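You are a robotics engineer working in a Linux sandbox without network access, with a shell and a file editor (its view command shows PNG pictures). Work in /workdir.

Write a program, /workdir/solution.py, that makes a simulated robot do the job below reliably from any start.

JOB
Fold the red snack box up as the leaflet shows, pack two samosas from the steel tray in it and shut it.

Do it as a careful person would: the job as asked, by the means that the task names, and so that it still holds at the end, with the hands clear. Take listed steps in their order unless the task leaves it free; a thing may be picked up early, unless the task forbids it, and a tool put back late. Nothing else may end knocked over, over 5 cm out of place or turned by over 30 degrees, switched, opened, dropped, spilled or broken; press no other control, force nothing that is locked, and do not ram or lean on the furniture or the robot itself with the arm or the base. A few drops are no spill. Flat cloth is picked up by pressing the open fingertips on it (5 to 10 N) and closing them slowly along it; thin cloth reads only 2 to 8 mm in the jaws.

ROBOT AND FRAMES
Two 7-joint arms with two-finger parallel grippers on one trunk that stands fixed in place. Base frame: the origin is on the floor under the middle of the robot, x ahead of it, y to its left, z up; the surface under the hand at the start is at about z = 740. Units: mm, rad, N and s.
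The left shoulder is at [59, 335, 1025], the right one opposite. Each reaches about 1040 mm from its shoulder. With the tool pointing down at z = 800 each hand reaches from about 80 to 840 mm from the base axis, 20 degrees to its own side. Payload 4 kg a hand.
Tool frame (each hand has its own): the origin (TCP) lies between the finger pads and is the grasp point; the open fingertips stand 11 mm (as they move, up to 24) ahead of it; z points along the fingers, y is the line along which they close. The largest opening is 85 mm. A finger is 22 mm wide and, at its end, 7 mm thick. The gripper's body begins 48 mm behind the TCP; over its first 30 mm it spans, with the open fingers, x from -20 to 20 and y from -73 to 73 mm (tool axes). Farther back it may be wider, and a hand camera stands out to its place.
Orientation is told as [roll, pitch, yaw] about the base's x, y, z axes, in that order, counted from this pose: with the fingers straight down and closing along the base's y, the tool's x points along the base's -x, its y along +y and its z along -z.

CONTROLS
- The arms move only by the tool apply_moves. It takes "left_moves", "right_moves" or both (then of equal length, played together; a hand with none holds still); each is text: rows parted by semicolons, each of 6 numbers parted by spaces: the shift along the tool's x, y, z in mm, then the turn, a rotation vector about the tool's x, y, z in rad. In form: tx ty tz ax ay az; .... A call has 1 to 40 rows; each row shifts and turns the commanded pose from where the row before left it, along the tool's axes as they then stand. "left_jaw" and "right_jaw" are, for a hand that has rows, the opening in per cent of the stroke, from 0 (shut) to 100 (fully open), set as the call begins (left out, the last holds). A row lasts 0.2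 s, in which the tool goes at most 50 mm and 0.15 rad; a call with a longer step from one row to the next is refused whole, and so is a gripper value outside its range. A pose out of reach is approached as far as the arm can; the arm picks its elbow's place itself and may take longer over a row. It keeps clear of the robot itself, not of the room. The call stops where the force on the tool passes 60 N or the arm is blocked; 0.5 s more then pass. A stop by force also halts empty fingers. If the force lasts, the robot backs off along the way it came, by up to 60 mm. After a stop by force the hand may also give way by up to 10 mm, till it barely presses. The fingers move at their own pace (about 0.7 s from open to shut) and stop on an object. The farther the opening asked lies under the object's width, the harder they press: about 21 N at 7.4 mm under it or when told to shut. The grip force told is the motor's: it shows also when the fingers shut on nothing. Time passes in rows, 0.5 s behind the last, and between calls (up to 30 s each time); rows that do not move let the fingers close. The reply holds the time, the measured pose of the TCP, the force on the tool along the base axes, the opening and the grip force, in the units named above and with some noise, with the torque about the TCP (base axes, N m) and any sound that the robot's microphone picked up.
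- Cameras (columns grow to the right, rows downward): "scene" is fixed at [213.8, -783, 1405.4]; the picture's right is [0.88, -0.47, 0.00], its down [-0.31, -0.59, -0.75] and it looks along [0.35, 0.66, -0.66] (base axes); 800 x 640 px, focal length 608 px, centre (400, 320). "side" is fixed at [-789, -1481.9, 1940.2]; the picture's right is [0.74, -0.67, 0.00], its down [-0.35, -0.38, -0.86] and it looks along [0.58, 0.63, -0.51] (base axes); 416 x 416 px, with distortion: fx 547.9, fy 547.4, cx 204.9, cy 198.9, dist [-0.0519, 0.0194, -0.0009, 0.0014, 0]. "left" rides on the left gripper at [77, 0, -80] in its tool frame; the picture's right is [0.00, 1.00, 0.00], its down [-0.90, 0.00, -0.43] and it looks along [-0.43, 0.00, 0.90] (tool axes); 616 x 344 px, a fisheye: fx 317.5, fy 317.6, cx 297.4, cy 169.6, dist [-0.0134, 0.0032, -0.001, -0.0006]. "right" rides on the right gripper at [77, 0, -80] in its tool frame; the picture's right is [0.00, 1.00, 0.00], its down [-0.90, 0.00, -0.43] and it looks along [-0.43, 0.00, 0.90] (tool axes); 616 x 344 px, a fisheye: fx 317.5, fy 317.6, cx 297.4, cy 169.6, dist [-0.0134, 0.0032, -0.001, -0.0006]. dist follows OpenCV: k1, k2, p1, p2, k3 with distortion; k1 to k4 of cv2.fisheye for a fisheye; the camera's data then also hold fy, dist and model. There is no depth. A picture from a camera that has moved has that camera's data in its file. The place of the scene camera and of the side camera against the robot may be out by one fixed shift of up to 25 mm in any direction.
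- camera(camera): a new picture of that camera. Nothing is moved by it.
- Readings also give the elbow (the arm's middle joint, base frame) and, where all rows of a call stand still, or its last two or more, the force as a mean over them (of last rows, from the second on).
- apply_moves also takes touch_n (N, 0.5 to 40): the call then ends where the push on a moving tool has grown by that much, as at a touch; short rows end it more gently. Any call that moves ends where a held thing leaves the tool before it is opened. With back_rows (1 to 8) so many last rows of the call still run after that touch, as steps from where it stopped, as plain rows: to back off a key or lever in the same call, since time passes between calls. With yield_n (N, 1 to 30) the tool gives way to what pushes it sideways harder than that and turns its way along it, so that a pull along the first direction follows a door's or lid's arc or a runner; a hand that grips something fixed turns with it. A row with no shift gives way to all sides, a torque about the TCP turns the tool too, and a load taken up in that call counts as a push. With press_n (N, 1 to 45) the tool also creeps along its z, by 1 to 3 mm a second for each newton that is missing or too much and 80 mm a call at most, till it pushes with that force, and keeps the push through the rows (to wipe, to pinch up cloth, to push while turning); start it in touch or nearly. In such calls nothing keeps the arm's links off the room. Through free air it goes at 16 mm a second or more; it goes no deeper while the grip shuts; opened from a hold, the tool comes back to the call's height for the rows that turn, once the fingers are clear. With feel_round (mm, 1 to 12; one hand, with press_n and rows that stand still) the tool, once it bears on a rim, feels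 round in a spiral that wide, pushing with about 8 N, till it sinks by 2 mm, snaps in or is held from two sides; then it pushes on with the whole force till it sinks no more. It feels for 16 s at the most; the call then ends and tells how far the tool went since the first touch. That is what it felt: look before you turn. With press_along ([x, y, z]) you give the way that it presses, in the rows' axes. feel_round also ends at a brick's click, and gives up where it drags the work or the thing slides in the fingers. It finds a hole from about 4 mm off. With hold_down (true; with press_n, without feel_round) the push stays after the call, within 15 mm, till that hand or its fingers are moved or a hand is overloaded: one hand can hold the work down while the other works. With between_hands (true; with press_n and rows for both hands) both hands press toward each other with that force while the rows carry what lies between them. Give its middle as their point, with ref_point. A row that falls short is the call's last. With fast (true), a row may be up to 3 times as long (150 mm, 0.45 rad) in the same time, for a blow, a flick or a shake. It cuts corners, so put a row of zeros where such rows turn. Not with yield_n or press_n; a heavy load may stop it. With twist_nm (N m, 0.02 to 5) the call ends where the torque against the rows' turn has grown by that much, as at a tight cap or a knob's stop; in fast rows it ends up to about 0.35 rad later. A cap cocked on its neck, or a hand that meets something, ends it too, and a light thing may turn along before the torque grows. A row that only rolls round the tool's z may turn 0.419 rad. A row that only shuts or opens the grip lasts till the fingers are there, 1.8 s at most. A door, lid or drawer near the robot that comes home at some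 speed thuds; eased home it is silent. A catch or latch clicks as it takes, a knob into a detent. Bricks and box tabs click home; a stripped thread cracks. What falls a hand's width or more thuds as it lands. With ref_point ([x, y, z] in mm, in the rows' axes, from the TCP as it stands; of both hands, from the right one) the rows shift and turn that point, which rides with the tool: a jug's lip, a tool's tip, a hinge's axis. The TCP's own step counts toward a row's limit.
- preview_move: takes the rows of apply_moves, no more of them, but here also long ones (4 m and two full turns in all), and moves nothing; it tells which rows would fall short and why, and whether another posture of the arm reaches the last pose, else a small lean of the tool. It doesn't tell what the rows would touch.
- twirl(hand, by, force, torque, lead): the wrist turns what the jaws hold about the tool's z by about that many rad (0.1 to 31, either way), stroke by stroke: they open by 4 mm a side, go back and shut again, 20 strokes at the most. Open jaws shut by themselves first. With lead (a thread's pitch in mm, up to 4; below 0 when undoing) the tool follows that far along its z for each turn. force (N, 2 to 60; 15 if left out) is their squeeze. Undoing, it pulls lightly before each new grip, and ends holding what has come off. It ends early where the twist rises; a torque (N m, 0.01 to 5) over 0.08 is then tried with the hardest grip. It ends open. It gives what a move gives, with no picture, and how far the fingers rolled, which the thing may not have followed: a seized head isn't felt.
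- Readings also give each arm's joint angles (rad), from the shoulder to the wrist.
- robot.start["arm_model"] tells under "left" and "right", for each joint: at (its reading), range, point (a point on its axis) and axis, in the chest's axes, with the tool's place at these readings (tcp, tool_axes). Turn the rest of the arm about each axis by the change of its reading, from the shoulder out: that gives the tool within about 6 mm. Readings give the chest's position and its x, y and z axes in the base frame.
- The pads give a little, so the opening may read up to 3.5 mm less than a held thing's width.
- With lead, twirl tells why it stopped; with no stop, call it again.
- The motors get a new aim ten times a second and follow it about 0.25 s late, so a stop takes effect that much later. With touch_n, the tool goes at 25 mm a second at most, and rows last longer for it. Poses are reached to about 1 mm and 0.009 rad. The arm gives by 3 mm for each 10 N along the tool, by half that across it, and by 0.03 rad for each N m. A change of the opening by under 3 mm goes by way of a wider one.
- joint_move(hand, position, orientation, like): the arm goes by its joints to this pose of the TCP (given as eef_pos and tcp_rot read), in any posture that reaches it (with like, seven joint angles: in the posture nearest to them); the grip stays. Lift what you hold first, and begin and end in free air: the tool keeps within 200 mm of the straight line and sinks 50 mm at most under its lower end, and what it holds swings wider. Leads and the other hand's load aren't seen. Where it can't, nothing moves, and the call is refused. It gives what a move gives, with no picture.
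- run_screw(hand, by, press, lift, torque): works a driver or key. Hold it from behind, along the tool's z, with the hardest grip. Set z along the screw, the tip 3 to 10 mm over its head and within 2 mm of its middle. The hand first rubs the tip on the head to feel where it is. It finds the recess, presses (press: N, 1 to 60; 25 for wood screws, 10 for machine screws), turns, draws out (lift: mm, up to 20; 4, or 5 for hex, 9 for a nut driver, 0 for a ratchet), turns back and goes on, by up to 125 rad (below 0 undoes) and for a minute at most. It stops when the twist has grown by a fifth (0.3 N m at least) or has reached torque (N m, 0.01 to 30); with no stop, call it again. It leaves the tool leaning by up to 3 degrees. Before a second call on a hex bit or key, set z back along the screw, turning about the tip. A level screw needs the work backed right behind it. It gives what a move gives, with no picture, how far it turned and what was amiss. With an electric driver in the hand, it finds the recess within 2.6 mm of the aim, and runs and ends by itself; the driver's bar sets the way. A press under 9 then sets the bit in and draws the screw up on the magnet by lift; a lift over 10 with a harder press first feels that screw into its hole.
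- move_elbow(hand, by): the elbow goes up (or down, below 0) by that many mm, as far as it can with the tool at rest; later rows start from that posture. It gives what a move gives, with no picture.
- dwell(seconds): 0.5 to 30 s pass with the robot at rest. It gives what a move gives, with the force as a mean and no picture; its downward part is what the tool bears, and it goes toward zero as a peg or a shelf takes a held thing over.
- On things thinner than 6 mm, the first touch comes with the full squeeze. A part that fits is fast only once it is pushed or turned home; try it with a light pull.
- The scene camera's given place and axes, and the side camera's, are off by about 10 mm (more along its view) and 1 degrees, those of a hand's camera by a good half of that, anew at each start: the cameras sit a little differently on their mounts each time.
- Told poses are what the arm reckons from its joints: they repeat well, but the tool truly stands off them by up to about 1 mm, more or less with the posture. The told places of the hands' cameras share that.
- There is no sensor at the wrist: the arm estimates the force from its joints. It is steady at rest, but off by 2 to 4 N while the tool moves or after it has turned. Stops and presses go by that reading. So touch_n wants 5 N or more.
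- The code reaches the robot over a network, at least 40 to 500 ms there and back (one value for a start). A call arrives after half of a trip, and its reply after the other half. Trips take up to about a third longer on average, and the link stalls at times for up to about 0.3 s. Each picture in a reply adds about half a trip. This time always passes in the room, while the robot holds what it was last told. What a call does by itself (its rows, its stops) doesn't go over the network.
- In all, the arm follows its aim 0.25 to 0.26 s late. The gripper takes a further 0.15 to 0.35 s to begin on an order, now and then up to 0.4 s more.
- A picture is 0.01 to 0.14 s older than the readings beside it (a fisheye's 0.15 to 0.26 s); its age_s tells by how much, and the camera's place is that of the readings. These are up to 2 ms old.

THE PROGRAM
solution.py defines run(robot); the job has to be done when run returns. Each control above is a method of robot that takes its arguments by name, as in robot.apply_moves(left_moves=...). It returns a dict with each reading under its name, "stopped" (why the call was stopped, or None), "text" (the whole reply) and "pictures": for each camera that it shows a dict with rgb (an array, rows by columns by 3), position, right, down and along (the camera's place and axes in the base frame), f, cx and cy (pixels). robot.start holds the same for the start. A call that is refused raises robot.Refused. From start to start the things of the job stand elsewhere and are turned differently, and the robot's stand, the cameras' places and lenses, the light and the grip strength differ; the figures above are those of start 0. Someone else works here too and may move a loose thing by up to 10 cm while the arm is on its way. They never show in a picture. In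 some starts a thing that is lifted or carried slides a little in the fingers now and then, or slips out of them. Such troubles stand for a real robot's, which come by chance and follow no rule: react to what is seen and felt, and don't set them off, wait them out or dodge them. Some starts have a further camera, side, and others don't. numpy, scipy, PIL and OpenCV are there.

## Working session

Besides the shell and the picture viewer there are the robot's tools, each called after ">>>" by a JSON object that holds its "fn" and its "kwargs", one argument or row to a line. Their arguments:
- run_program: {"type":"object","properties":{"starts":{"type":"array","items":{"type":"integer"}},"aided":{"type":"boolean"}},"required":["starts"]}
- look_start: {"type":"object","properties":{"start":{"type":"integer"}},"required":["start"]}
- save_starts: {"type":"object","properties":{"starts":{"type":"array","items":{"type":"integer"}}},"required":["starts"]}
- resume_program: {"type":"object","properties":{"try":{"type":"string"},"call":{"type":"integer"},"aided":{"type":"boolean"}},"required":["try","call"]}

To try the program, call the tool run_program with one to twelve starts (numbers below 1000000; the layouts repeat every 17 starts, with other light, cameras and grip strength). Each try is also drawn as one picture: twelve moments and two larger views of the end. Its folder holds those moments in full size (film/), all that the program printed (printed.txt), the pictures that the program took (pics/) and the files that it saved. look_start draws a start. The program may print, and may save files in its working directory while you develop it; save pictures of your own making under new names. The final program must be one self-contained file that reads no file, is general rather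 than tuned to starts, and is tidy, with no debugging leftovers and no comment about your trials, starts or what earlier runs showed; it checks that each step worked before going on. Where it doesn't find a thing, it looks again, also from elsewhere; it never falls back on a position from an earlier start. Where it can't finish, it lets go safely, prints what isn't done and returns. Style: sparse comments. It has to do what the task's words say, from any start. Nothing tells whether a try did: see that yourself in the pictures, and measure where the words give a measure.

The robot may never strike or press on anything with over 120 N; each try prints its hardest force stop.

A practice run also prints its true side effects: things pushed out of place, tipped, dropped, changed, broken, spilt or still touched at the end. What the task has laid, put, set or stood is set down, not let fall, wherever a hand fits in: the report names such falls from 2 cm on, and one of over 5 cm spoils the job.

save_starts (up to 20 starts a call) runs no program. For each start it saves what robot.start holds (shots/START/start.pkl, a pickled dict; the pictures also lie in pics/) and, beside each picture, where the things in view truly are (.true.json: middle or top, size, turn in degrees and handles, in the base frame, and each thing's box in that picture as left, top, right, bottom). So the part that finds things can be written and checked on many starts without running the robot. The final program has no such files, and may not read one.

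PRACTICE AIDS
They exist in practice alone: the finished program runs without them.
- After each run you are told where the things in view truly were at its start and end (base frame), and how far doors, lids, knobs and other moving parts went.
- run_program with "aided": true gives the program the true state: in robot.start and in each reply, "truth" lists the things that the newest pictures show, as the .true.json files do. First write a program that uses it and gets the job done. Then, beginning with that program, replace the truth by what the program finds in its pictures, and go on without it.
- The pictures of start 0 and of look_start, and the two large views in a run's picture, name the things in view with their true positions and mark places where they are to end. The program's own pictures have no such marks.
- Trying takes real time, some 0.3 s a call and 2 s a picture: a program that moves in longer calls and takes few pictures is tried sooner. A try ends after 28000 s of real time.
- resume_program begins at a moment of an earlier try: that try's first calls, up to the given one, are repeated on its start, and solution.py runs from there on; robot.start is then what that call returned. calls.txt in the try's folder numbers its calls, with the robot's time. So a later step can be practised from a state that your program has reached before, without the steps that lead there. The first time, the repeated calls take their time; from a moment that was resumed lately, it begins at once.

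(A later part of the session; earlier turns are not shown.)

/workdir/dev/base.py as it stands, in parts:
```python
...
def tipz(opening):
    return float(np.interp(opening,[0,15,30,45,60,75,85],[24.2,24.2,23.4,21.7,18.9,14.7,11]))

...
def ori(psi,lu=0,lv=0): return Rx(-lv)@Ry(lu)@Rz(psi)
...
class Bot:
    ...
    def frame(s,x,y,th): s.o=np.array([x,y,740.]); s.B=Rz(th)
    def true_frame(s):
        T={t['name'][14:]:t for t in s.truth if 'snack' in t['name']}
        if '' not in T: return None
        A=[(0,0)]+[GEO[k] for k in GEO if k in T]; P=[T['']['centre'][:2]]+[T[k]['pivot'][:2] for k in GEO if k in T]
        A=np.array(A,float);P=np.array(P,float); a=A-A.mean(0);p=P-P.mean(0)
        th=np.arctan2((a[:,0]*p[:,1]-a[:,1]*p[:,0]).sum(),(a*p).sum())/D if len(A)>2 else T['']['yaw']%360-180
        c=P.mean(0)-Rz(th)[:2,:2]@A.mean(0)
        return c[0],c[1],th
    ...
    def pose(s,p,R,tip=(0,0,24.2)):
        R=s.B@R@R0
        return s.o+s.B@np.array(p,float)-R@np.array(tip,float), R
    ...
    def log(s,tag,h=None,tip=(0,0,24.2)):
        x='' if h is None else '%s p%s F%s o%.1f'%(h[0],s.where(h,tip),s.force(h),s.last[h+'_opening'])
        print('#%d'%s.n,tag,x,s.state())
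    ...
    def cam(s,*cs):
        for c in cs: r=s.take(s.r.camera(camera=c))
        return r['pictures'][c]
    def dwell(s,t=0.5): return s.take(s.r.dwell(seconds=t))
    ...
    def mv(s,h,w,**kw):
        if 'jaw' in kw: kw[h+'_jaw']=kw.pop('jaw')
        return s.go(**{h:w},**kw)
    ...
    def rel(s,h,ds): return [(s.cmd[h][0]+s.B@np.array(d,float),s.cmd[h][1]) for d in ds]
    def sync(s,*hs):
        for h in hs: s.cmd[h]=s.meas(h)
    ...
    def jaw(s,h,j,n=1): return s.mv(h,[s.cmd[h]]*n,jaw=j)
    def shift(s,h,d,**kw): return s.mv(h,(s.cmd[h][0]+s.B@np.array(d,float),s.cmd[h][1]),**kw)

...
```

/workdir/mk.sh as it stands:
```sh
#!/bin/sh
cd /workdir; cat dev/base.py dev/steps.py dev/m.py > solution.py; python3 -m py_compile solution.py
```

>>> {"fn": "resume_program", "kwargs": {
  "try": "023_start14",
  "call": 75,
  "aided": true
}}

```text
start 14: the program ran to its end; ended at 207 s after 23 calls; force stops 0; side effects: snack box is still touched; snack box inner is still touched; picture: runs/024_start14/film.png
truly, at the start (base frame, mm): red snack box middle [411.0, -46.0, 741.0], turned -178.0 degrees; samosa middle [455.0, 287.0, 753.0], turned -8.0 degrees; red snack box inside top [411.0, -48.0, 743.0], turned -178.0 degrees; samosa middle [484.0, 365.0, 753.0], turned 152.0 degrees; steel tray middle [471.0, 327.0, 745.0], turned -20.0 degrees; red snack box left back ear middle [536.0, -157.0, 741.0], turned to 0.0 degrees (shut 90.0, open 0.0); red baby t-shirt middle [723.0, 417.0, 760.0], its own corners (two of the hem, then the upper outer ends) [[679.0, 438.0, 741.0], [711.0, 435.0, 742.0], [661.0, 448.0, 743.0], [754.0, 363.0, 741.0]], the middle of its top edge [730.0, 486.0, 742.0], 28% lying open; red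 snack box left side middle [533.0, -42.0, 741.0], turned to 0.0 degrees (shut 90.0, open 0.0); leaflet middle [742.0, -67.0, 873.0], turned -87.0 degrees; red snack box back wall middle [415.0, -162.0, 741.0], turned to -0.0 degrees (shut 90.0, open 0.0); red snack box left lid wing middle [530.0, -273.0, 741.0], turned to 0.0 degrees (shut 90.0, open 0.0); red snack box lid middle [419.0, -273.0, 741.0], turned to 0.0 degrees (shut 90.0, open 0.0); red snack box left front ear middle [528.0, 76.0, 741.0], turned to -0.0 degrees (shut 90.0, open 0.0); red snack box right back ear middle [294.0, -165.0, 741.0], turned to 0.0 degrees (shut 90.0, open 0.0); red snack box front wall middle [408.0, 70.0, 741.0], turned to -0.0 degrees (shut 90.0, open 0.0); red snack box inner wall middle [406.0, 126.0, 741.0], turned to 0.0 degrees (shut 90.0, open 0.0)
truly, at the end (base frame, mm): red snack box middle [414.0, -46.0, 741.0], turned -178.0 degrees; samosa middle [455.0, 287.0, 753.0], turned -8.0 degrees; red snack box inside top [414.0, -48.0, 743.0], turned -178.0 degrees; samosa middle [484.0, 365.0, 753.0], turned 152.0 degrees; red snack box inner wall middle [410.0, 66.0, 809.0], turned to 35.7 degrees (shut 90.0, open 0.0); red snack box back wall middle [418.0, -163.0, 742.0], turned to 0.4 degrees (shut 90.0, open 0.0); red snack box wall top middle [409.0, 75.0, 784.0], turned to 26.4 degrees (shut 90.0, open 0.0); red snack box front wall middle [410.0, 60.0, 761.0], turned to 53.0 degrees (shut 90.0, open 0.0); red snack box right back ear middle [343.0, -143.0, 770.0], turned to 78.7 degrees (shut 90.0, open 0.0); red snack box left back ear middle [491.0, -138.0, 770.0], turned to 77.4 degrees (shut 90.0, open 0.0); red snack box left front ear middle [482.0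, 49.0, 770.0], turned to 80.7 degrees (shut 90.0, open 0.0); red snack box right front ear middle [338.0, 44.0, 770.0], turned to 80.8 degrees (shut 90.0, open 0.0); red snack box right side middle [313.0, -50.0, 766.0], turned to 81.0 degrees (shut 90.0, open 0.0); red snack box left side middle [514.0, -43.0, 766.0], turned to 81.0 degrees (shut 90.0, open 0.0); red snack box lid middle [422.0, -273.0, 742.0], turned to -0.4 degrees (shut 90.0, open 0.0); red snack box right lid wing middle [311.0, -281.0, 742.0], turned to 0.0 degrees (shut 90.0, open 0.0)
truly, parts that move: red snack box left back ear turns from 90 (shut) to 0 (open) degrees: 0 at the start, 0 to 77.5 on the way, 77.4 at the end; red snack box left side turns from 90 (shut) to 0 (open) degrees: 0 at the start, 0 to 81.1 on the way, 81 at the end; red snack box back wall turns from 90 (shut) to 0 (open) degrees: -0 at the start, -0 to 0.4 on the way, 0.4 at the end; red snack box left lid wing turns from 90 (shut) to 0 (open) degrees: 0 at the start, 0 to 0 on the way, 0 at the end; red snack box lid turns from 90 (shut) to 0 (open) degrees: 0 at the start, -0.4 to 0 on the way, -0.4 at the end; red snack box left front ear turns from 90 (shut) to 0 (open) degrees: -0 at the start, -0 to 105.8 on the way, 80.7 at the end; red snack box right back ear turns from 90 (shut) to 0 (open) degrees: 0 at the start, 0 to 78.8 on the way, 78.7 at the end; red snack box front wall turns from 90 (shut) to 0 (open) degrees: -0 at the start, -0 to 93.8 on the way, 53 at the end
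#3 up l p[ -0.2 133.8  36.4] F[-0.6  2.5  0.2] o85.0 Sf=76.1 Sn=77.1 Eff=87 Efn=87.1 F=81.1 T=22 I=4.4 | box 0.0 0.0 0.0 z0 t0
#4 roll 25 l p[ 0.7 85.5 71.9] F[0.9 1.6 0.3] o85.0 Sf=76.1 Sn=77.1 Eff=90.5 Efn=90.5 F=88.3 T=22.2 I=4.5 | box 0.0 0.0 0.0 z0 t0
#5 roll 40 l p[ 0.5 77.3 71.4] F[-0.2  1.6  2.4] o85.8 Sf=76.1 Sn=77.1 Eff=95.8 Efn=95.5 F=91.5 T=24.4 I=5.4 | box 0.0 0.0 0.0 z0 t0
#6 roll 55 l p[ 0.3 69.7 68.4] F[-1.2  3.7 -0.2] o71.0 Sf=76.4 Sn=77.1 Eff=98.3 Efn=98.8 F=92.2 T=27.9 I=6.6 | box 0.0 0.0 0.0 z0 t0
#7 roll 70 l p[ 0.8 61.4 63.7] F[-0.6  3.9  1.3] o56.3 Sf=76.4 Sn=77.1 Eff=105.8 Efn=106.5 F=93.8 T=35.4 I=9.4 | box 0.0 0.0 0.0 z0 t0
#8 roll 85 l p[ 1.  56.  57.6] F[-0.9  1.6  4.1] o45.8 Sf=76.4 Sn=77.1 Eff=105.4 Efn=106.3 F=93.7 T=40.8 I=11.5 | box 0.0 0.0 0.0 z0 t0
#11 roll 100 l p[ 1.4 54.5 50.6] F[-0.6  1.8  7.1] o43.0 Sf=76.5 Sn=77 Eff=104 Efn=104.4 F=93.3 T=40.3 I=11.9 | box 0.0 0.0 0.0 z0 t0
#12 roll 115 l p[ 1.5 54.9 42.7] F[-1.1  1.5  9.4] o42.0 Sf=77.3 Sn=77.3 Eff=103 Efn=103 F=91.9 T=44.3 I=14.4 | box 0.0 0.0 0.0 z0 t0
#13 roll 130 l p[ 1.6 60.1 39.4] F[-3.1  4.3 20.8] o40.2 Sf=78.1 Sn=78.1 Eff=99.1 Efn=99 F=88.1 T=49.4 I=17.8 | box 0.0 0.0 0.0 z0 t0
#16 roll 145 l p[ 1.7 64.6 35.5] F[-3.4  4.7 26.6] o41.3 Sf=79 Sn=79.1 Eff=98.1 Efn=97.9 F=86.5 T=53.3 I=19.8 | box 0.0 0.0 0.0 z0 t0
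#17 roll 160 l p[ 1.7 69.5 29.3] F[-4.8  1.4 24.5] o42.3 Sf=79.8 Sn=79.8 Eff=97.2 Efn=97 F=85.6 T=50 I=32.7 | box 0.0 0.0 0.0 z0 t0
#18 roll 175 l p[ 1.8 81.  24.7] F[-2.3  4.2 24.3] o42.7 Sf=80.4 Sn=80.4 Eff=87 Efn=87 F=78.5 T=42.3 I=53.3 | box 0.2 -0.0 0.0 z0 t0
#19 shut l p[ 2.  89.5 24.1] F[-3.3  5.2 24.2] o42.3 Sf=80.4 Sn=80.4 Eff=86.8 Efn=86.8 F=77.7 T=39.9 I=57.9 | box 0.2 -0.0 0.0 z0 t0
#21 open l p[ 2.  88.4 25.1] F[0.9 2.2 3.3] o38.1 Sf=81.1 Sn=81.1 Eff=91.1 Efn=91.1 F=81.3 T=36.8 I=63.8 | box 0.2 -0.0 0.0 z0 t0
   >> stopped in row 3 (left hand): the held thing left the tool; the commanded pose is now the measured one
#22 ABORT l[ 1.  89.2 74. ] F[ 1.2 -0.2 -0.4] r[ -0.3 -49.1   2.9] F[-2.8 -2.7 35.2] Sf=81 Sn=81 Eff=80.7 Efn=80.8 F=53 T=26.4 I=35.7 | box 0.2 -0.0 0.0 z0 t0
```

```bash
cd /workdir
cat > dev/m.py <<'E'
def main(robot):
    b=Bot(robot); b.frame(413,-45.6,2.0); b.cam('scene'); b.frame(*b.true_frame()); b.only='Sf Sn Eff Efn F T I'
    R=ori(90); tip=(11,0,24.2)
    b.mv(L,b.pose((0,203,100),R,tip),jaw=0); b.sync(L)
    b.mv(L,b.pose((0,203,8),R,tip))
    b.mv(L,[b.pose((0,203,-1.5),R,tip),b.pose((0,187,-1.5),R,tip)],step=5); b.log('press',L,tip)
    b.mv(L,[b.pose((0,v,h),R,tip) for v,h in ((187,8),(184,18),(177,31),(167,44))],step=5); b.log('lift',L,tip)
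    b.dwell(3); b.log('lift',L,tip)
    R2=ori(90,0,25)
    b.mv(L,[b.pose((0,203,25),R,tip),b.pose((0,200,13),R2,tip)],step=10); b.log('off',L,tip)
    b.mv(L,[b.pose((0,v,h),R2,tip) for v,h in ((185,13),(172,17),(160,24),(148,32),(134,36))],step=6); b.log('push',L,tip)
    b.mv(L,[b.pose((0,v,h),R2,tip) for v,h in ((118,40),(103,43),(92,44))],step=6); b.log('push',L,tip)
    def roll(a,r,lean): 
        d=np.array([-np.sin(a*D),np.cos(a*D)]); n=np.array([np.cos(a*D),np.sin(a*D)])
        return b.pose((0,*(np.array([91.6,50.5])+r*d+1.5*n)),ori(90,0,lean),tip)
    for a,r,lean in ((25,12,25),(40,22,20),(55,28,15),(70,33,5),(85,35,0),(95,35,-5),(105,35,-10),(115,35,-15)):
        b.mv(L,roll(a,r,lean),step=4); b.log('roll %d'%a,L,tip)
    b.dwell(5); b.log('held',L,tip); b.cam('left','scene')
    b.mv(L,[roll(a,35,lean) for a,lean in ((100,-5),(80,0),(50,10),(20,20))]+[b.pose((0,140,85),R2,tip),b.pose((0,160,130),R2,tip)],step=10); b.log('off',L,tip)
    b.cam('scene','left')
E
./mk.sh
```

```text
(no output)
```

>>> {"fn": "resume_program", "kwargs": {
  "try": "020_start14",
  "call": 56,
  "aided": true
}}

```text
start 14: the program ran to its end; ended at 190 s after 23 calls; force stops 0; side effects: snack box is still touched; picture: runs/025_start14/film.png
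truly, at the start (base frame, mm): red snack box middle [411.0, -46.0, 741.0], turned -178.0 degrees; samosa middle [455.0, 287.0, 753.0], turned -8.0 degrees; red snack box inside top [411.0, -48.0, 743.0], turned -178.0 degrees; samosa middle [484.0, 365.0, 753.0], turned 152.0 degrees; steel tray middle [471.0, 327.0, 745.0], turned -20.0 degrees; red snack box left back ear middle [536.0, -157.0, 741.0], turned to 0.0 degrees (shut 90.0, open 0.0); red baby t-shirt middle [723.0, 417.0, 760.0], its own corners (two of the hem, then the upper outer ends) [[679.0, 438.0, 741.0], [711.0, 435.0, 742.0], [661.0, 448.0, 743.0], [754.0, 363.0, 741.0]], the middle of its top edge [730.0, 486.0, 742.0], 28% lying open; red snack box left side middle [533.0, -42.0, 741.0], turned to 0.0 degrees (shut 90.0, open 0.0); leaflet middle [742.0, -67.0, 873.0], turned -87.0 degrees; red snack box back wall middle [415.0, -162.0, 741.0], turned to -0.0 degrees (shut 90.0, open 0.0); red snack box left lid wing middle [530.0, -273.0, 741.0], turned to 0.0 degrees (shut 90.0, open 0.0); red snack box lid middle [419.0, -273.0, 741.0], turned to 0.0 degrees (shut 90.0, open 0.0); red snack box left front ear middle [528.0, 76.0, 741.0], turned to -0.0 degrees (shut 90.0, open 0.0); red snack box right back ear middle [294.0, -165.0, 741.0], turned to 0.0 degrees (shut 90.0, open 0.0); red snack box front wall middle [408.0, 70.0, 741.0], turned to -0.0 degrees (shut 90.0, open 0.0); red snack box inner wall middle [406.0, 126.0, 741.0], turned to 0.0 degrees (shut 90.0, open 0.0)
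truly, at the end (base frame, mm): red snack box middle [413.0, -47.0, 741.0], turned -178.0 degrees; samosa middle [455.0, 287.0, 753.0], turned -8.0 degrees; red snack box inside top [414.0, -48.0, 743.0], turned -178.0 degrees; samosa middle [484.0, 365.0, 753.0], turned 152.0 degrees; red snack box back wall middle [418.0, -163.0, 742.0], turned to 0.3 degrees (shut 90.0, open 0.0); red snack box right back ear middle [343.0, -143.0, 770.0], turned to 78.7 degrees (shut 90.0, open 0.0); red snack box left back ear middle [491.0, -138.0, 770.0], turned to 77.4 degrees (shut 90.0, open 0.0); red snack box inner wall middle [409.0, 71.0, 812.0], turned to 11.1 degrees (shut 90.0, open 0.0); red snack box wall top middle [409.0, 74.0, 785.0], turned to 31.1 degrees (shut 90.0, open 0.0); red snack box right side middle [313.0, -51.0, 766.0], turned to 80.6 degrees (shut 90.0, open 0.0); red snack box left side middle [514.0, -43.0, 766.0], turned to 79.9 degrees (shut 90.0, open 0.0); red snack box front wall middle [410.0, 59.0, 762.0], turned to 54.5 degrees (shut 90.0, open 0.0); red snack box right front ear middle [338.0, 43.0, 770.0], turned to 80.9 degrees (shut 90.0, open 0.0); red snack box left front ear middle [482.0, 49.0, 771.0], turned to 80.5 degrees (shut 90.0, open 0.0); red snack box lid middle [422.0, -274.0, 742.0], turned to -0.3 degrees (shut 90.0, open 0.0); red snack box right lid wing middle [311.0, -281.0, 742.0], turned to 0.0 degrees (shut 90.0, open 0.0)
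truly, parts that move: red snack box left back ear turns from 90 (shut) to 0 (open) degrees: 0 at the start, 0 to 77.5 on the way, 77.4 at the end; red snack box left side turns from 90 (shut) to 0 (open) degrees: 0 at the start, 0 to 80.5 on the way, 79.9 at the end; red snack box back wall turns from 90 (shut) to 0 (open) degrees: -0 at the start, -0 to 0.3 on the way, 0.3 at the end; red snack box left lid wing turns from 90 (shut) to 0 (open) degrees: 0 at the start, 0 to 0 on the way, 0 at the end; red snack box lid turns from 90 (shut) to 0 (open) degrees: 0 at the start, -0.3 to 0 on the way, -0.3 at the end; red snack box left front ear turns from 90 (shut) to 0 (open) degrees: -0 at the start, -0 to 126.7 on the way, 80.5 at the end; red snack box right back ear turns from 90 (shut) to 0 (open) degrees: 0 at the start, 0 to 78.8 on the way, 78.7 at the end; red snack box front wall turns from 90 (shut) to 0 (open) degrees: -0 at the start, -0 to 96.4 on the way, 54.5 at the end
#4 press l p[  0.2 194.9  -0.3] F[ 2.8 13.7  7.7] o0.0 Sf=78.8 Sn=81.3 Eff=78.5 Efn=77.9 | box 0.2 -0.0 -0.0 z0 t0
#5 lift l p[ -0.3 170.   43.8] F[1.  8.1 4.3] o0.0 Sf=78.8 Sn=81.3 Eff=78.5 Efn=77.9 T=39.7 I=20.5 | box -0.0 -0.2 0.0 z0 t0
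#6 lift l p[ -0.5 169.5  43.9] F[1.2 8.1 4.1] o0.0 Sf=78.8 Sn=81.3 Eff=78.5 Efn=77.9 T=40.4 I=20.5 | box -0.0 -0.2 0.0 z0 t0
#7 off l p[ -0.8 199.5  12.5] F[ 1.1  2.3 -0.7] o0.0 Sf=78.8 Sn=81.3 Eff=78.5 Efn=77.9 F=0.7 T=19.5 I=8.1 | box 0.2 -0.2 0.1 z0 t0
#8 push l p[ -0.7 135.2  35.3] F[1.  7.1 0.3] o0.0 Sf=78.8 Sn=81.3 Eff=78.5 Efn=77.9 F=36 T=25.9 I=8.9 | box 0.4 -0.2 0.1 z0 t0
#9 push l p[-0.6 92.5 43.8] F[ 0.6  5.8 -1. ] o0.0 Sf=76.6 Sn=78.1 Eff=92.5 Efn=92.1 F=90 T=19.5 I=8.2 | box 0.4 -0.2 0.1 z0 t0
#10 roll 25 l p[-1.1 87.3 61.9] F[-0.6  3.2  0.2] o0.0 Sf=76.6 Sn=78 Eff=93.2 Efn=92.9 F=90.4 T=20 I=8.2 | box 0.4 -0.2 0.1 z0 t0
#11 roll 40 l p[-0.4 78.8 68.2] F[-0.4  4.  -0.1] o0.0 Sf=76.6 Sn=77.9 Eff=96.6 Efn=97.4 F=91.8 T=26.4 I=9.8 | box 0.4 -0.2 0.1 z0 t0
#12 roll 55 l p[ 0.3 70.1 67.7] F[-0.1  5.1  3.5] o0.0 Sf=76.6 Sn=77.8 Eff=108.2 Efn=110.2 F=94.2 T=34.1 I=13 | box 0.4 -0.2 0.1 z0 t0
#13 roll 70 l p[ 0.5 61.8 64.5] F[0.1 6.5 3.6] o0.0 Sf=75.5 Sn=77.3 Eff=116.3 Efn=121.8 F=95.6 T=44 I=16.5 | box 0.4 -0.2 0.1 z0 t0
#14 roll 85 l p[ 0.7 59.  61. ] F[-1.2 10.8 13.2] o0.0 Sf=75.9 Sn=76.8 Eff=118.5 Efn=126.7 F=96.4 T=47.7 I=19.4 | box 0.4 -0.2 0.1 z0 t0
#15 roll 95 l p[ 0.7 58.6 60. ] F[-1.6 13.3 25.9] o0.0 Sf=76.6 Sn=76.4 Eff=119.9 Efn=125.7 F=96.4 T=48.8 I=21.1 | box 0.4 -0.2 0.1 z0 t0
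#16 roll 105 l p[ 0.6 58.6 58.8] F[-3.7 12.2 33.7] o0.0 Sf=77.4 Sn=76.2 Eff=121.2 Efn=124.1 F=96.2 T=50 I=22.6 | box 0.4 -0.2 0.1 z0 t0
#17 roll 115 l p[ 0.8 58.2 58. ] F[-4.9 11.9 43.1] o0.0 Sf=78 Sn=77 Eff=122.4 Efn=125.1 F=96 T=51 I=23.8 | box 0.4 -0.2 0.1 z0 t0
#18 held l p[ 0.9 58.4 55.5] F[-4.5 10.9 38.5] o0.0 Sf=80.4 Sn=80.1 Eff=126.6 Efn=128.3 F=95.1 T=56.9 I=23.8 | box 0.4 -0.2 0.1 z0 t0
#21 off l p[ -0.3 159.3 128.9] F[ 1.4  0.1 -0.6] o0.0 Sf=79.9 Sn=80.6 Eff=80.5 Efn=80.9 F=54.5 T=31.1 I=11.1 | box 0.4 -0.2 0.1 z0 t0
```

```bash
cd /workdir
grep -n "" runs/025_start14/calls.txt | sed -n '57,68p' | cut -d: -f2; cat > dev/m.py <<'E'
def main(robot):
    b=Bot(robot); b.frame(413,-45.6,2.0); b.cam('scene'); b.frame(*b.true_frame()); b.only='Sf Sn Eff Efn F T I'
    tip=(11,0,24.2); R2=ori(90,0,25)
    b.mv(L,[b.pose((0,v,h),R2,tip) for v,h in ((110,40),(135,40),(150,60),(150,84))],step=10); b.log('back',L,tip)
    def roll(a,r,lean,F=78): 
        d=np.array([-np.sin(a*D),np.cos(a*D)]); n=np.array([np.cos(a*D),np.sin(a*D)])
        return b.pose((0,*(np.array([91.6+49*np.cos(F*D),1.5+49*np.sin(F*D)])+r*d+1.5*n)),ori(90,0,lean),tip)
    for a,r,lean in ((0,44,20),(25,46,15),(40,46,10),(55,46,5),(70,46,0),(80,46,0),(90,46,-5),(100,46,-10),(110,46,-15),(120,46,-20)):
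        b.mv(L,roll(a,r,lean),step=4); b.log('roll %d'%a,L,tip)
    b.dwell(5); b.log('held',L,tip); b.cam('left','scene')
    b.mv(L,[roll(a,46,lean) for a,lean in ((100,-5),(80,0),(50,10),(20,20))]+[b.pose((0,140,105),R2,tip),b.pose((0,160,130),R2,tip)],step=10); b.log('off',L,tip)
    b.cam('scene','left')
E
./mk.sh
```

```text
57 148.8 s camera
58 152.5 s apply_moves
59 153.7 s apply_moves
60 155.4 s apply_moves
61 158.4 s apply_moves
62 162.0 s dwell
63 164.3 s apply_moves
64 167.9 s apply_moves
65 170.1 s apply_moves
66 171.7 s apply_moves
67 173.0 s apply_moves
68 174.2 s apply_moves
```

>>> {"fn": "resume_program", "kwargs": {
  "try": "025_start14",
  "call": 65,
  "aided": true
}}

```text
start 14: the program ran to its end; ended at 198 s after 18 calls; force stops 0; side effects: snack box is still touched; picture: runs/026_start14/film.png
truly, at the start (base frame, mm): red snack box middle [411.0, -46.0, 741.0], turned -178.0 degrees; samosa middle [455.0, 287.0, 753.0], turned -8.0 degrees; red snack box inside top [411.0, -48.0, 743.0], turned -178.0 degrees; samosa middle [484.0, 365.0, 753.0], turned 152.0 degrees; steel tray middle [471.0, 327.0, 745.0], turned -20.0 degrees; red snack box left back ear middle [536.0, -157.0, 741.0], turned to 0.0 degrees (shut 90.0, open 0.0); red baby t-shirt middle [723.0, 417.0, 760.0], its own corners (two of the hem, then the upper outer ends) [[679.0, 438.0, 741.0], [711.0, 435.0, 742.0], [661.0, 448.0, 743.0], [754.0, 363.0, 741.0]], the middle of its top edge [730.0, 486.0, 742.0], 28% lying open; red snack box left side middle [533.0, -42.0, 741.0], turned to 0.0 degrees (shut 90.0, open 0.0); leaflet middle [742.0, -67.0, 873.0], turned -87.0 degrees; red snack box back wall middle [415.0, -162.0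, 741.0], turned to -0.0 degrees (shut 90.0, open 0.0); red snack box left lid wing middle [530.0, -273.0, 741.0], turned to 0.0 degrees (shut 90.0, open 0.0); red snack box lid middle [419.0, -273.0, 741.0], turned to 0.0 degrees (shut 90.0, open 0.0); red snack box left front ear middle [528.0, 76.0, 741.0], turned to -0.0 degrees (shut 90.0, open 0.0); red snack box right back ear middle [294.0, -165.0, 741.0], turned to 0.0 degrees (shut 90.0, open 0.0); red snack box front wall middle [408.0, 70.0, 741.0], turned to -0.0 degrees (shut 90.0, open 0.0); red snack box inner wall middle [406.0, 126.0, 741.0], turned to 0.0 degrees (shut 90.0, open 0.0)
truly, at the end (base frame, mm): red snack box middle [413.0, -46.0, 741.0], turned -178.0 degrees; samosa middle [455.0, 287.0, 753.0], turned -8.0 degrees; red snack box inside top [413.0, -48.0, 743.0], turned -178.0 degrees; samosa middle [484.0, 365.0, 753.0], turned 152.0 degrees; red snack box back wall middle [418.0, -162.0, 742.0], turned to 0.3 degrees (shut 90.0, open 0.0); red snack box right back ear middle [344.0, -143.0, 769.0], turned to 78.7 degrees (shut 90.0, open 0.0); red snack box left back ear middle [491.0, -138.0, 770.0], turned to 77.4 degrees (shut 90.0, open 0.0); red snack box inner wall middle [409.0, 63.0, 805.0], turned to 56.1 degrees (shut 90.0, open 0.0); red snack box right side middle [314.0, -50.0, 766.0], turned to 82.8 degrees (shut 90.0, open 0.0); red snack box wall top middle [409.0, 77.0, 783.0], turned to 20.1 degrees (shut 90.0, open 0.0); red snack box left side middle [514.0, -42.0, 766.0], turned to 81.0 degrees (shut 90.0, open 0.0); red snack box front wall middle [409.0, 61.0, 761.0], turned to 51.4 degrees (shut 90.0, open 0.0); red snack box left front ear middle [482.0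, 50.0, 770.0], turned to 80.3 degrees (shut 90.0, open 0.0); red snack box right front ear middle [339.0, 43.0, 769.0], turned to 81.6 degrees (shut 90.0, open 0.0); red snack box lid middle [422.0, -273.0, 742.0], turned to -0.3 degrees (shut 90.0, open 0.0); red snack box right lid wing middle [311.0, -281.0, 742.0], turned to 0.0 degrees (shut 90.0, open 0.0)
truly, parts that move: red snack box left back ear turns from 90 (shut) to 0 (open) degrees: 0 at the start, 0 to 77.5 on the way, 77.4 at the end; red snack box left side turns from 90 (shut) to 0 (open) degrees: 0 at the start, 0 to 84.9 on the way, 81 at the end; red snack box back wall turns from 90 (shut) to 0 (open) degrees: -0 at the start, -0 to 0.3 on the way, 0.3 at the end; red snack box left lid wing turns from 90 (shut) to 0 (open) degrees: 0 at the start, 0 to 0 on the way, 0 at the end; red snack box lid turns from 90 (shut) to 0 (open) degrees: 0 at the start, -0.3 to 0 on the way, -0.3 at the end; red snack box left front ear turns from 90 (shut) to 0 (open) degrees: -0 at the start, -0 to 99.5 on the way, 80.3 at the end; red snack box right back ear turns from 90 (shut) to 0 (open) degrees: 0 at the start, 0 to 78.8 on the way, 78.7 at the end; red snack box front wall turns from 90 (shut) to 0 (open) degrees: -0 at the start, -0 to 91.8 on the way, 51.4 at the end
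#2 back l p[ -0.3 149.2  83.3] F[ 0.4  0.9 -0.9] o0.0 Sf=76.6 Sn=78.1 Eff=78.5 Efn=77.9 F=43 T=19.5 I=8.2 | box 0.0 0.0 0.0 z0 t0
#3 roll 0 l p[ -0.5 102.4  93.4] F[-1.5  2.6 -1.7] o0.0 Sf=76.1 Sn=77.2 Eff=83.1 Efn=83.5 F=68.6 T=23.6 I=9.5 | box 0.0 0.0 0.0 z0 t0
#4 roll 25 l p[ 0.1 82.6 92. ] F[ 1.3  2.6 -0.2] o0.0 Sf=76.1 Sn=77.2 Eff=86.5 Efn=86.7 F=79.6 T=26 I=10.7 | box 0.0 0.2 -0.0 z0 t0
#5 roll 40 l p[ 0.1 72.5 86.3] F[1.2 2.8 2.5] o0.0 Sf=76.1 Sn=77.2 Eff=88.1 Efn=88.2 F=85 T=29.3 I=12.2 | box 0.0 0.2 -0.0 z0 t0
#6 roll 55 l p[ 0.2 63.9 78.5] F[1.3 2.3 4.3] o0.0 Sf=76.7 Sn=77.7 Eff=97.2 Efn=95.9 F=90.9 T=32.2 I=15.2 | box 0.0 0.2 -0.0 z0 t0
#7 roll 70 l p[ 0.2 57.9 69.7] F[-0.   4.8  8.4] o0.0 Sf=77.7 Sn=78.5 Eff=99.2 Efn=97.3 F=91.8 T=31.7 I=32.3 | box 0.0 0.2 -0.0 z0 t0
#8 roll 80 l p[ 0.2 55.7 62.7] F[-0.1  4.3  8.6] o0.0 Sf=78.6 Sn=79.2 Eff=99.5 Efn=96.8 F=91.6 T=30.9 I=47.2 | box 0.0 0.2 -0.0 z0 t0
#9 roll 90 l p[ 0.  55.2 55.9] F[-0.3  5.1 11. ] o0.0 Sf=79.8 Sn=79.7 Eff=96.4 Efn=95.9 F=91.4 T=28.8 I=61.9 | box 0.0 0.2 -0.0 z0 t0
#10 roll 100 l p[ 0.5 55.6 52.2] F[-3.1  7.4 18.6] o0.0 Sf=80.3 Sn=80.2 Eff=95.4 Efn=94.9 F=91.3 T=25.7 I=72.1 | box 0.0 0.2 -0.0 z0 t0
#11 roll 110 l p[ 0.3 55.6 48.3] F[-1.9  6.3 26.7] o0.0 Sf=81.1 Sn=81 Eff=94.4 Efn=94 F=91.1 T=25.2 I=79.5 | box 0.0 0.2 -0.0 z0 t0
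#12 roll 120 l p[ 0.7 55.5 43.5] F[-1.1 -0.1 30.7] o0.0 Sf=82.5 Sn=82.4 Eff=93.2 Efn=93.2 F=90.8 T=32.2 I=83.8 | box 0.0 0.2 -0.0 z0 t0
#13 held l p[ 0.9 54.3 34.5] F[ 0.9 -2.8 10.9] o0.0 Sf=84.8 Sn=84.8 Eff=89.4 Efn=89.4 F=88.4 T=38.4 I=100.4 | box 0.0 0.2 -0.0 z0 t0
#16 off l p[  0.  158.8 130.1] F[ 0.5  0.8 -1. ] o0.0 Sf=81 Sn=82.8 Eff=80.3 Efn=81.6 F=51.4 T=20.1 I=56.1 | box 0.0 0.2 -0.0 z0 t0
```

```bash
cd /workdir; tail -4 runs/026_start14/calls.txt; cat > dev/m.py <<'E'
def main(robot):
    b=Bot(robot); b.frame(413,-45.6,2.0); b.cam('scene'); b.frame(*b.true_frame()); b.only='Sf Sn Eff Efn F T I'
    def outer(v,h,o,lean): return b.pose((0,v,h),ori(180,0,lean),(0,-o/2,tipz(o)))
    b.mv(L,[b.pose((0,180,130),ori(180,0,30)),outer(190,70,85,50)],jaw=100); b.sync(L)
    b.mv(L,[outer(v,h,85,50) for v,h in ((150,28),(125,27),(110,31),(95,33))],step=8); b.log('up',L,(0,-42.5,11))
    for v,h,o,lean in ((94,33,55,50),(94,33,48,40),(94,33,46,28),(94,33,42,16),(94,30,38,6),(94,24,32,2),(93.5,18,24,0),(93,14,15,0)):
        b.mv(L,[outer(v,h,o,lean)]*2,step=5,jaw=o/.85); b.log('pinch %d'%o,L,(0,-o/2,tipz(o)))
    b.mv(L,[outer(93,14,9,0)]*3,jaw=0); b.log('shut',L); b.dwell(3); b.log('shut',L)
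    b.jaw(L,40,3); b.log('open',L); b.shift(L,(0,0,100)); b.log('up',L)
    b.cam('scene','left')
E
./mk.sh
```

```text
80 192.9 s camera
81 197.5 s apply_moves
82 197.6 s camera
83 197.7 s camera
```

>>> {"fn": "resume_program", "kwargs": {
  "try": "026_start14",
  "call": 81,
  "aided": true
}}

```text
start 14: the program ran to its end; ended at 225 s after 17 calls; force stops 0; side effects: snack box is still touched; picture: runs/027_start14/film.png
truly, at the start (base frame, mm): red snack box middle [411.0, -46.0, 741.0], turned -178.0 degrees; samosa middle [455.0, 287.0, 753.0], turned -8.0 degrees; red snack box inside top [411.0, -48.0, 743.0], turned -178.0 degrees; samosa middle [484.0, 365.0, 753.0], turned 152.0 degrees; steel tray middle [471.0, 327.0, 745.0], turned -20.0 degrees; red snack box left back ear middle [536.0, -157.0, 741.0], turned to 0.0 degrees (shut 90.0, open 0.0); red baby t-shirt middle [723.0, 417.0, 760.0], its own corners (two of the hem, then the upper outer ends) [[679.0, 438.0, 741.0], [711.0, 435.0, 742.0], [661.0, 448.0, 743.0], [754.0, 363.0, 741.0]], the middle of its top edge [730.0, 486.0, 742.0], 28% lying open; red snack box left side middle [533.0, -42.0, 741.0], turned to 0.0 degrees (shut 90.0, open 0.0); leaflet middle [742.0, -67.0, 873.0], turned -87.0 degrees; red snack box back wall middle [415.0, -162.0, 741.0], turned to -0.0 degrees (shut 90.0, open 0.0); red snack box left lid wing middle [530.0, -273.0, 741.0], turned to 0.0 degrees (shut 90.0, open 0.0); red snack box lid middle [419.0, -273.0, 741.0], turned to 0.0 degrees (shut 90.0, open 0.0); red snack box left front ear middle [528.0, 76.0, 741.0], turned to -0.0 degrees (shut 90.0, open 0.0); red snack box right back ear middle [294.0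, -165.0, 741.0], turned to 0.0 degrees (shut 90.0, open 0.0); red snack box front wall middle [408.0, 70.0, 741.0], turned to -0.0 degrees (shut 90.0, open 0.0); red snack box inner wall middle [406.0, 126.0, 741.0], turned to 0.0 degrees (shut 90.0, open 0.0)
truly, at the end (base frame, mm): red snack box middle [414.0, -46.0, 741.0], turned -178.0 degrees; samosa middle [455.0, 287.0, 753.0], turned -8.0 degrees; red snack box inside top [414.0, -48.0, 743.0], turned -178.0 degrees; samosa middle [484.0, 365.0, 753.0], turned 152.0 degrees; red snack box back wall middle [418.0, -162.0, 742.0], turned to 0.3 degrees (shut 90.0, open 0.0); red snack box right back ear middle [344.0, -142.0, 769.0], turned to 78.7 degrees (shut 90.0, open 0.0); red snack box left back ear middle [491.0, -137.0, 770.0], turned to 77.4 degrees (shut 90.0, open 0.0); red snack box inner wall middle [410.0, 55.0, 798.0], turned to 69.9 degrees (shut 90.0, open 0.0); red snack box wall top middle [409.0, 76.0, 784.0], turned to 31.2 degrees (shut 90.0, open 0.0); red snack box right side middle [314.0, -50.0, 766.0], turned to 82.8 degrees (shut 90.0, open 0.0); red snack box left side middle [514.0, -42.0, 766.0], turned to 81.0 degrees (shut 90.0, open 0.0); red snack box front wall middle [410.0, 61.0, 761.0], turned to 51.7 degrees (shut 90.0, open 0.0); red snack box left front ear middle [482.0, 50.0, 770.0], turned to 80.4 degrees (shut 90.0, open 0.0); red snack box right front ear middle [339.0, 43.0, 769.0], turned to 81.7 degrees (shut 90.0, open 0.0); red snack box lid middle [422.0, -273.0, 742.0], turned to -0.3 degrees (shut 90.0, open 0.0); red snack box right lid wing middle [311.0, -281.0, 742.0], turned to -0.0 degrees (shut 90.0, open 0.0)
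truly, parts that move: red snack box left back ear turns from 90 (shut) to 0 (open) degrees: 0 at the start, 0 to 77.5 on the way, 77.4 at the end; red snack box left side turns from 90 (shut) to 0 (open) degrees: 0 at the start, 0 to 87.8 on the way, 81 at the end; red snack box back wall turns from 90 (shut) to 0 (open) degrees: -0 at the start, -0 to 0.3 on the way, 0.3 at the end; red snack box left lid wing turns from 90 (shut) to 0 (open) degrees: 0 at the start, 0 to 0 on the way, -0 at the end; red snack box lid turns from 90 (shut) to 0 (open) degrees: 0 at the start, -0.3 to 0 on the way, -0.3 at the end; red snack box left front ear turns from 90 (shut) to 0 (open) degrees: -0 at the start, -0 to 99.5 on the way, 80.4 at the end; red snack box right back ear turns from 90 (shut) to 0 (open) degrees: 0 at the start, 0 to 78.8 on the way, 78.7 at the end; red snack box front wall turns from 90 (shut) to 0 (open) degrees: -0 at the start, -0 to 91.8 on the way, 51.7 at the end
#3 up l p[ 0.8 96.  33.5] F[ 0.2  4.5 -1.5] o85.0 Sf=78.5 Sn=80.6 Eff=87.7 Efn=88 F=82.5 T=20 I=56 | box 0.0 0.0 0.0 z0 t0
#4 pinch 55 l p[ 0.4 94.5 33.3] F[ 0.4  2.5 -1.1] o55.6 Sf=78.4 Sn=80.4 Eff=88.4 Efn=88.6 F=85.4 T=19.6 I=56 | box 0.0 0.0 0.0 z0 t0
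#5 pinch 48 l p[-0.3 94.8 32.6] F[-0.3  1.4 -1.1] o45.8 Sf=78.4 Sn=80.4 Eff=88.8 Efn=88.9 F=87 T=21.8 I=62.3 | box 0.0 0.0 0.0 z0 t0
#6 pinch 46 l p[ 0.2 93.9 34. ] F[-0.5  1.1  1.8] o45.8 Sf=79.2 Sn=80.4 Eff=90.3 Efn=89.2 F=87.9 T=23.2 I=71.2 | box 0.0 0.0 0.0 z0 t0
#7 pinch 42 l p[ 0.5 93.6 34.4] F[-0.1  0.9  2.3] o42.0 Sf=80.8 Sn=80.8 Eff=90.6 Efn=90.6 F=89.1 T=22.8 I=84.5 | box 0.0 0.0 0.0 z0 t0
#8 pinch 38 l p[ 0.6 92.5 36.5] F[-1.7  1.1 10.3] o38.8 Sf=81.6 Sn=81.6 Eff=91.9 Efn=91.9 F=90.6 T=21.5 I=93.3 | box 0.0 0.0 0.0 z0 t0
#9 pinch 32 l p[ 1.  92.8 32.5] F[-3.4  2.  14.7] o33.9 Sf=83.1 Sn=83.1 Eff=89.7 Efn=89.7 F=89.1 T=25 I=103.5 | box 0.0 0.0 0.0 z0 t0
#10 pinch 24 l p[ 1.  91.3 29. ] F[-4.6  3.5 22.5] o28.7 Sf=84.2 Sn=84.2 Eff=89.5 Efn=89.5 F=89.1 T=29.8 I=109.2 | box 0.2 -0.0 0.0 z0 t0
#11 pinch 15 l p[ 1.4 89.4 25.3] F[-3.3 -0.2 21. ] o23.4 Sf=85.4 Sn=85.4 Eff=89.5 Efn=89.5 F=89.3 T=36.4 I=114 | box 0.2 -0.0 0.0 z0 t0
#12 shut l p[ 1.4 88.5 19.8] F[-2.9  3.7 10.8] o9.1 Sf=87.5 Sn=87.5 Eff=90 Efn=90 F=90.6 T=56.4 I=122.7 | box 0.2 -0.0 0.0 z0 t0
#13 shut l p[ 1.5 88.5 19.6] F[-3.   3.8 10.4] o9.1 Sf=87.8 Sn=87.8 Eff=90 Efn=90 F=90.5 T=58.7 I=120.6 | box 0.2 -0.0 0.0 z0 t0
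#14 open l p[ 1.2 88.  20.2] F[-2.3 -1.1  0.3] o34.3 Sf=87.6 Sn=87.6 Eff=89.4 Efn=89.5 F=88.6 T=47.3 I=108 | box 0.2 -0.0 0.0 z0 t0
#15 up l p[  0.6  89.3 113.6] F[ 0.4  0.3 -0.9] o33.9 Sf=81 Sn=82.8 Eff=80.4 Efn=81.7 F=51.8 T=31.2 I=69.9 | box 0.2 0.2 0.2 z0 t0
```

```bash
cd /workdir; tail -8 runs/027_start14/calls.txt; cat > dev/m.py <<'E'
def main(robot):
    b=Bot(robot); b.frame(413,-45.6,2.0); b.cam('scene'); b.frame(*b.true_frame()); b.only='Sf Sn Eff Efn F T I'
    for k in range(5):
        b.shift(L,(0,0,-4),step=2); b.log('down',L); b.dwell(1); b.log('     ',L)
    b.jaw(L,40,3); b.log('open',L); b.shift(L,(0,0,100)); b.log('up',L)
    b.cam('scene','left')
E
./mk.sh
```

```text
91 214.9 s apply_moves
92 216.1 s apply_moves
93 217.9 s apply_moves
94 221.5 s dwell
95 223.5 s apply_moves
96 224.8 s apply_moves
97 224.9 s camera
98 225.0 s camera
```

>>> {"fn": "resume_program", "kwargs": {
  "try": "027_start14",
  "call": 94,
  "aided": true
}}

```text
start 14: the program ran to its end; ended at 238 s after 15 calls; force stops 0; side effects: snack box is still touched; picture: runs/028_start14/film.png
truly, at the start (base frame, mm): red snack box middle [411.0, -46.0, 741.0], turned -178.0 degrees; samosa middle [455.0, 287.0, 753.0], turned -8.0 degrees; red snack box inside top [411.0, -48.0, 743.0], turned -178.0 degrees; samosa middle [484.0, 365.0, 753.0], turned 152.0 degrees; steel tray middle [471.0, 327.0, 745.0], turned -20.0 degrees; red snack box left back ear middle [536.0, -157.0, 741.0], turned to 0.0 degrees (shut 90.0, open 0.0); red baby t-shirt middle [723.0, 417.0, 760.0], its own corners (two of the hem, then the upper outer ends) [[679.0, 438.0, 741.0], [711.0, 435.0, 742.0], [661.0, 448.0, 743.0], [754.0, 363.0, 741.0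]], the middle of its top edge [730.0, 486.0, 742.0], 28% lying open; red snack box left side middle [533.0, -42.0, 741.0], turned to 0.0 degrees (shut 90.0, open 0.0); leaflet middle [742.0, -67.0, 873.0], turned -87.0 degrees; red snack box back wall middle [415.0, -162.0, 741.0], turned to -0.0 degrees (shut 90.0, open 0.0); red snack box left lid wing middle [530.0, -273.0, 741.0], turned to 0.0 degrees (shut 90.0, open 0.0); red snack box lid middle [419.0, -273.0, 741.0], turned to 0.0 degrees (shut 90.0, open 0.0); red snack box left front ear middle [528.0, 76.0, 741.0], turned to -0.0 degrees (shut 90.0, open 0.0); red snack box right back ear middle [294.0, -165.0, 741.0], turned to 0.0 degrees (shut 90.0, open 0.0); red snack box front wall middle [408.0, 70.0, 741.0], turned to -0.0 degrees (shut 90.0, open 0.0); red snack box inner wall middle [406.0, 126.0, 741.0], turned to 0.0 degrees (shut 90.0, open 0.0)
truly, at the end (base frame, mm): red snack box middle [414.0, -46.0, 741.0], turned -178.0 degrees; samosa middle [455.0, 287.0, 753.0], turned -8.0 degrees; red snack box inside top [414.0, -48.0, 743.0], turned -178.0 degrees; samosa middle [484.0, 365.0, 753.0], turned 152.0 degrees; red snack box back wall middle [418.0, -163.0, 742.0], turned to 0.3 degrees (shut 90.0, open 0.0); red snack box inner wall middle [410.0, 54.0, 796.0], turned to 70.1 degrees (shut 90.0, open 0.0); red snack box right back ear middle [345.0, -143.0, 769.0], turned to 78.7 degrees (shut 90.0, open 0.0); red snack box left back ear middle [491.0, -138.0, 770.0], turned to 77.4 degrees (shut 90.0, open 0.0); red snack box wall top middle [409.0, 76.0, 784.0], turned to 35.0 degrees (shut 90.0, open 0.0); red snack box front wall middle [410.0, 60.0, 761.0], turned to 51.8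 degrees (shut 90.0, open 0.0); red snack box left front ear middle [482.0, 49.0, 770.0], turned to 80.4 degrees (shut 90.0, open 0.0); red snack box right front ear middle [340.0, 43.0, 769.0], turned to 81.7 degrees (shut 90.0, open 0.0); red snack box right side middle [314.0, -50.0, 766.0], turned to 82.8 degrees (shut 90.0, open 0.0); red snack box left side middle [514.0, -43.0, 766.0], turned to 81.1 degrees (shut 90.0, open 0.0); red snack box lid middle [422.0, -273.0, 742.0], turned to -0.3 degrees (shut 90.0, open 0.0); red snack box right lid wing middle [311.0, -281.0, 742.0], turned to -0.0 degrees (shut 90.0, open 0.0)
truly, parts that move: red snack box left back ear turns from 90 (shut) to 0 (open) degrees: 0 at the start, 0 to 77.4 on the way, 77.4 at the end; red snack box left side turns from 90 (shut) to 0 (open) degrees: 0 at the start, 0 to 88 on the way, 81.1 at the end; red snack box back wall turns from 90 (shut) to 0 (open) degrees: -0 at the start, -0 to 0.3 on the way, 0.3 at the end; red snack box left lid wing turns from 90 (shut) to 0 (open) degrees: 0 at the start, 0 to 0 on the way, -0 at the end; red snack box lid turns from 90 (shut) to 0 (open) degrees: 0 at the start, -0.3 to 0 on the way, -0.3 at the end; red snack box left front ear turns from 90 (shut) to 0 (open) degrees: -0 at the start, -0 to 91.9 on the way, 80.4 at the end; red snack box right back ear turns from 90 (shut) to 0 (open) degrees: 0 at the start, 0 to 78.7 on the way, 78.7 at the end; red snack box front wall turns from 90 (shut) to 0 (open) degrees: -0 at the start, -0 to 90.6 on the way, 51.8 at the end
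#2 down l p[ 1.3 88.4 19.3] F[-4.9  5.5 19.5] o9.1 Sf=87.8 Sn=87.8 Eff=90 Efn=90 F=90.5 T=59 I=120.4 | box 0.0 0.0 0.0 z0 t0
#3       l p[ 1.3 88.4 19.3] F[-4.8  5.5 19.3] o9.1 Sf=87.8 Sn=87.8 Eff=90 Efn=90 F=90.5 T=59.3 I=120.1 | box 0.0 0.0 0.0 z0 t0
#4 down l p[ 1.4 88.3 19.3] F[-6.7  6.8 27.6] o9.1 Sf=87.9 Sn=87.9 Eff=90 Efn=90 F=90.5 T=59.6 I=119.9 | box 0.0 0.0 0.0 z0 t0
#5       l p[ 1.4 88.3 19.2] F[-6.5  6.7 27.2] o9.1 Sf=87.9 Sn=87.9 Eff=90 Efn=90 F=90.5 T=60 I=119.5 | box 0.0 0.0 0.0 z0 t0
#6 down l p[ 1.5 88.3 19.2] F[-6.6  7.8 33. ] o9.1 Sf=87.9 Sn=87.9 Eff=90 Efn=90 F=90.5 T=60.2 I=119.3 | box 0.0 0.0 0.0 z0 t0
#7       l p[ 1.5 88.3 19.2] F[-6.4  7.8 33. ] o9.1 Sf=87.9 Sn=87.9 Eff=90 Efn=90 F=90.5 T=60.5 I=119 | box 0.0 0.0 0.0 z0 t0
#8 down l p[ 1.9 88.4 17.7] F[-7.4  8.9 37.5] o9.1 Sf=88 Sn=88 Eff=90 Efn=90 F=90.5 T=60.8 I=118.8 | box 0.0 0.0 0.0 z0 t0
#9       l p[ 2.  88.4 17.2] F[-6.8  8.8 37.4] o9.1 Sf=88 Sn=88 Eff=89.9 Efn=89.9 F=90.5 T=61.2 I=118.3 | box 0.0 0.0 0.0 z0 t0
#10 down l p[ 2.4 88.5 13.7] F[-7.   8.9 39.6] o9.1 Sf=88 Sn=88 Eff=89.9 Efn=89.9 F=90.4 T=61.6 I=118 | box 0.0 0.0 0.0 z0 t0
#11       l p[ 2.5 88.5 13.2] F[-6.5  8.4 38.6] o9.1 Sf=88 Sn=88 Eff=89.9 Efn=89.9 F=90.4 T=62.2 I=117.4 | box 0.2 -0.0 -0.1 z0 t0
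#12 open l p[ 3.6 87.4 13.9] F[ 0.2 -0.7  1. ] o34.3 Sf=87.8 Sn=87.8 Eff=89.5 Efn=89.5 F=88.8 T=51.7 I=107.3 | box 0.2 -0.0 -0.1 z0 t0
#13 up l p[ 0.2 89.3 94.8] F[-1.5  1.5  0.1] o33.9 Sf=81.1 Sn=82.9 Eff=80.5 Efn=81.8 F=51.9 T=35 I=70.2 | box 0.2 -0.0 -0.1 z0 t0
```

```bash
cd /workdir; cat > dev/m.py <<'E'
def main(robot):
    b=Bot(robot); b.frame(413,-45.6,2.0); b.cam('scene'); b.frame(*b.true_frame()); b.only='Sf Sn Eff Efn F T I'
    b.mv(Rr,b.rel(Rr,[(0,0,20),(0,0,60)])); b.sync(Rr)
    b.mv(Rr,b.pose((-50,10,40),ori(90,0,-50)))
    b.cam('right'); b.log('x',L)
    b.mv(Rr,b.pose((50,10,40),ori(90,0,-50)))
    b.cam('right'); b.log('x',L)
    for t in b.truth:
        if 'wall' in t['name'] or 'front' in t['name']:
            print(t['name'],[b.B.T@(np.array(t[k])-b.o) for k in ('centre','pivot')],t['now'])
E
./mk.sh
```

```text
(no output)
```

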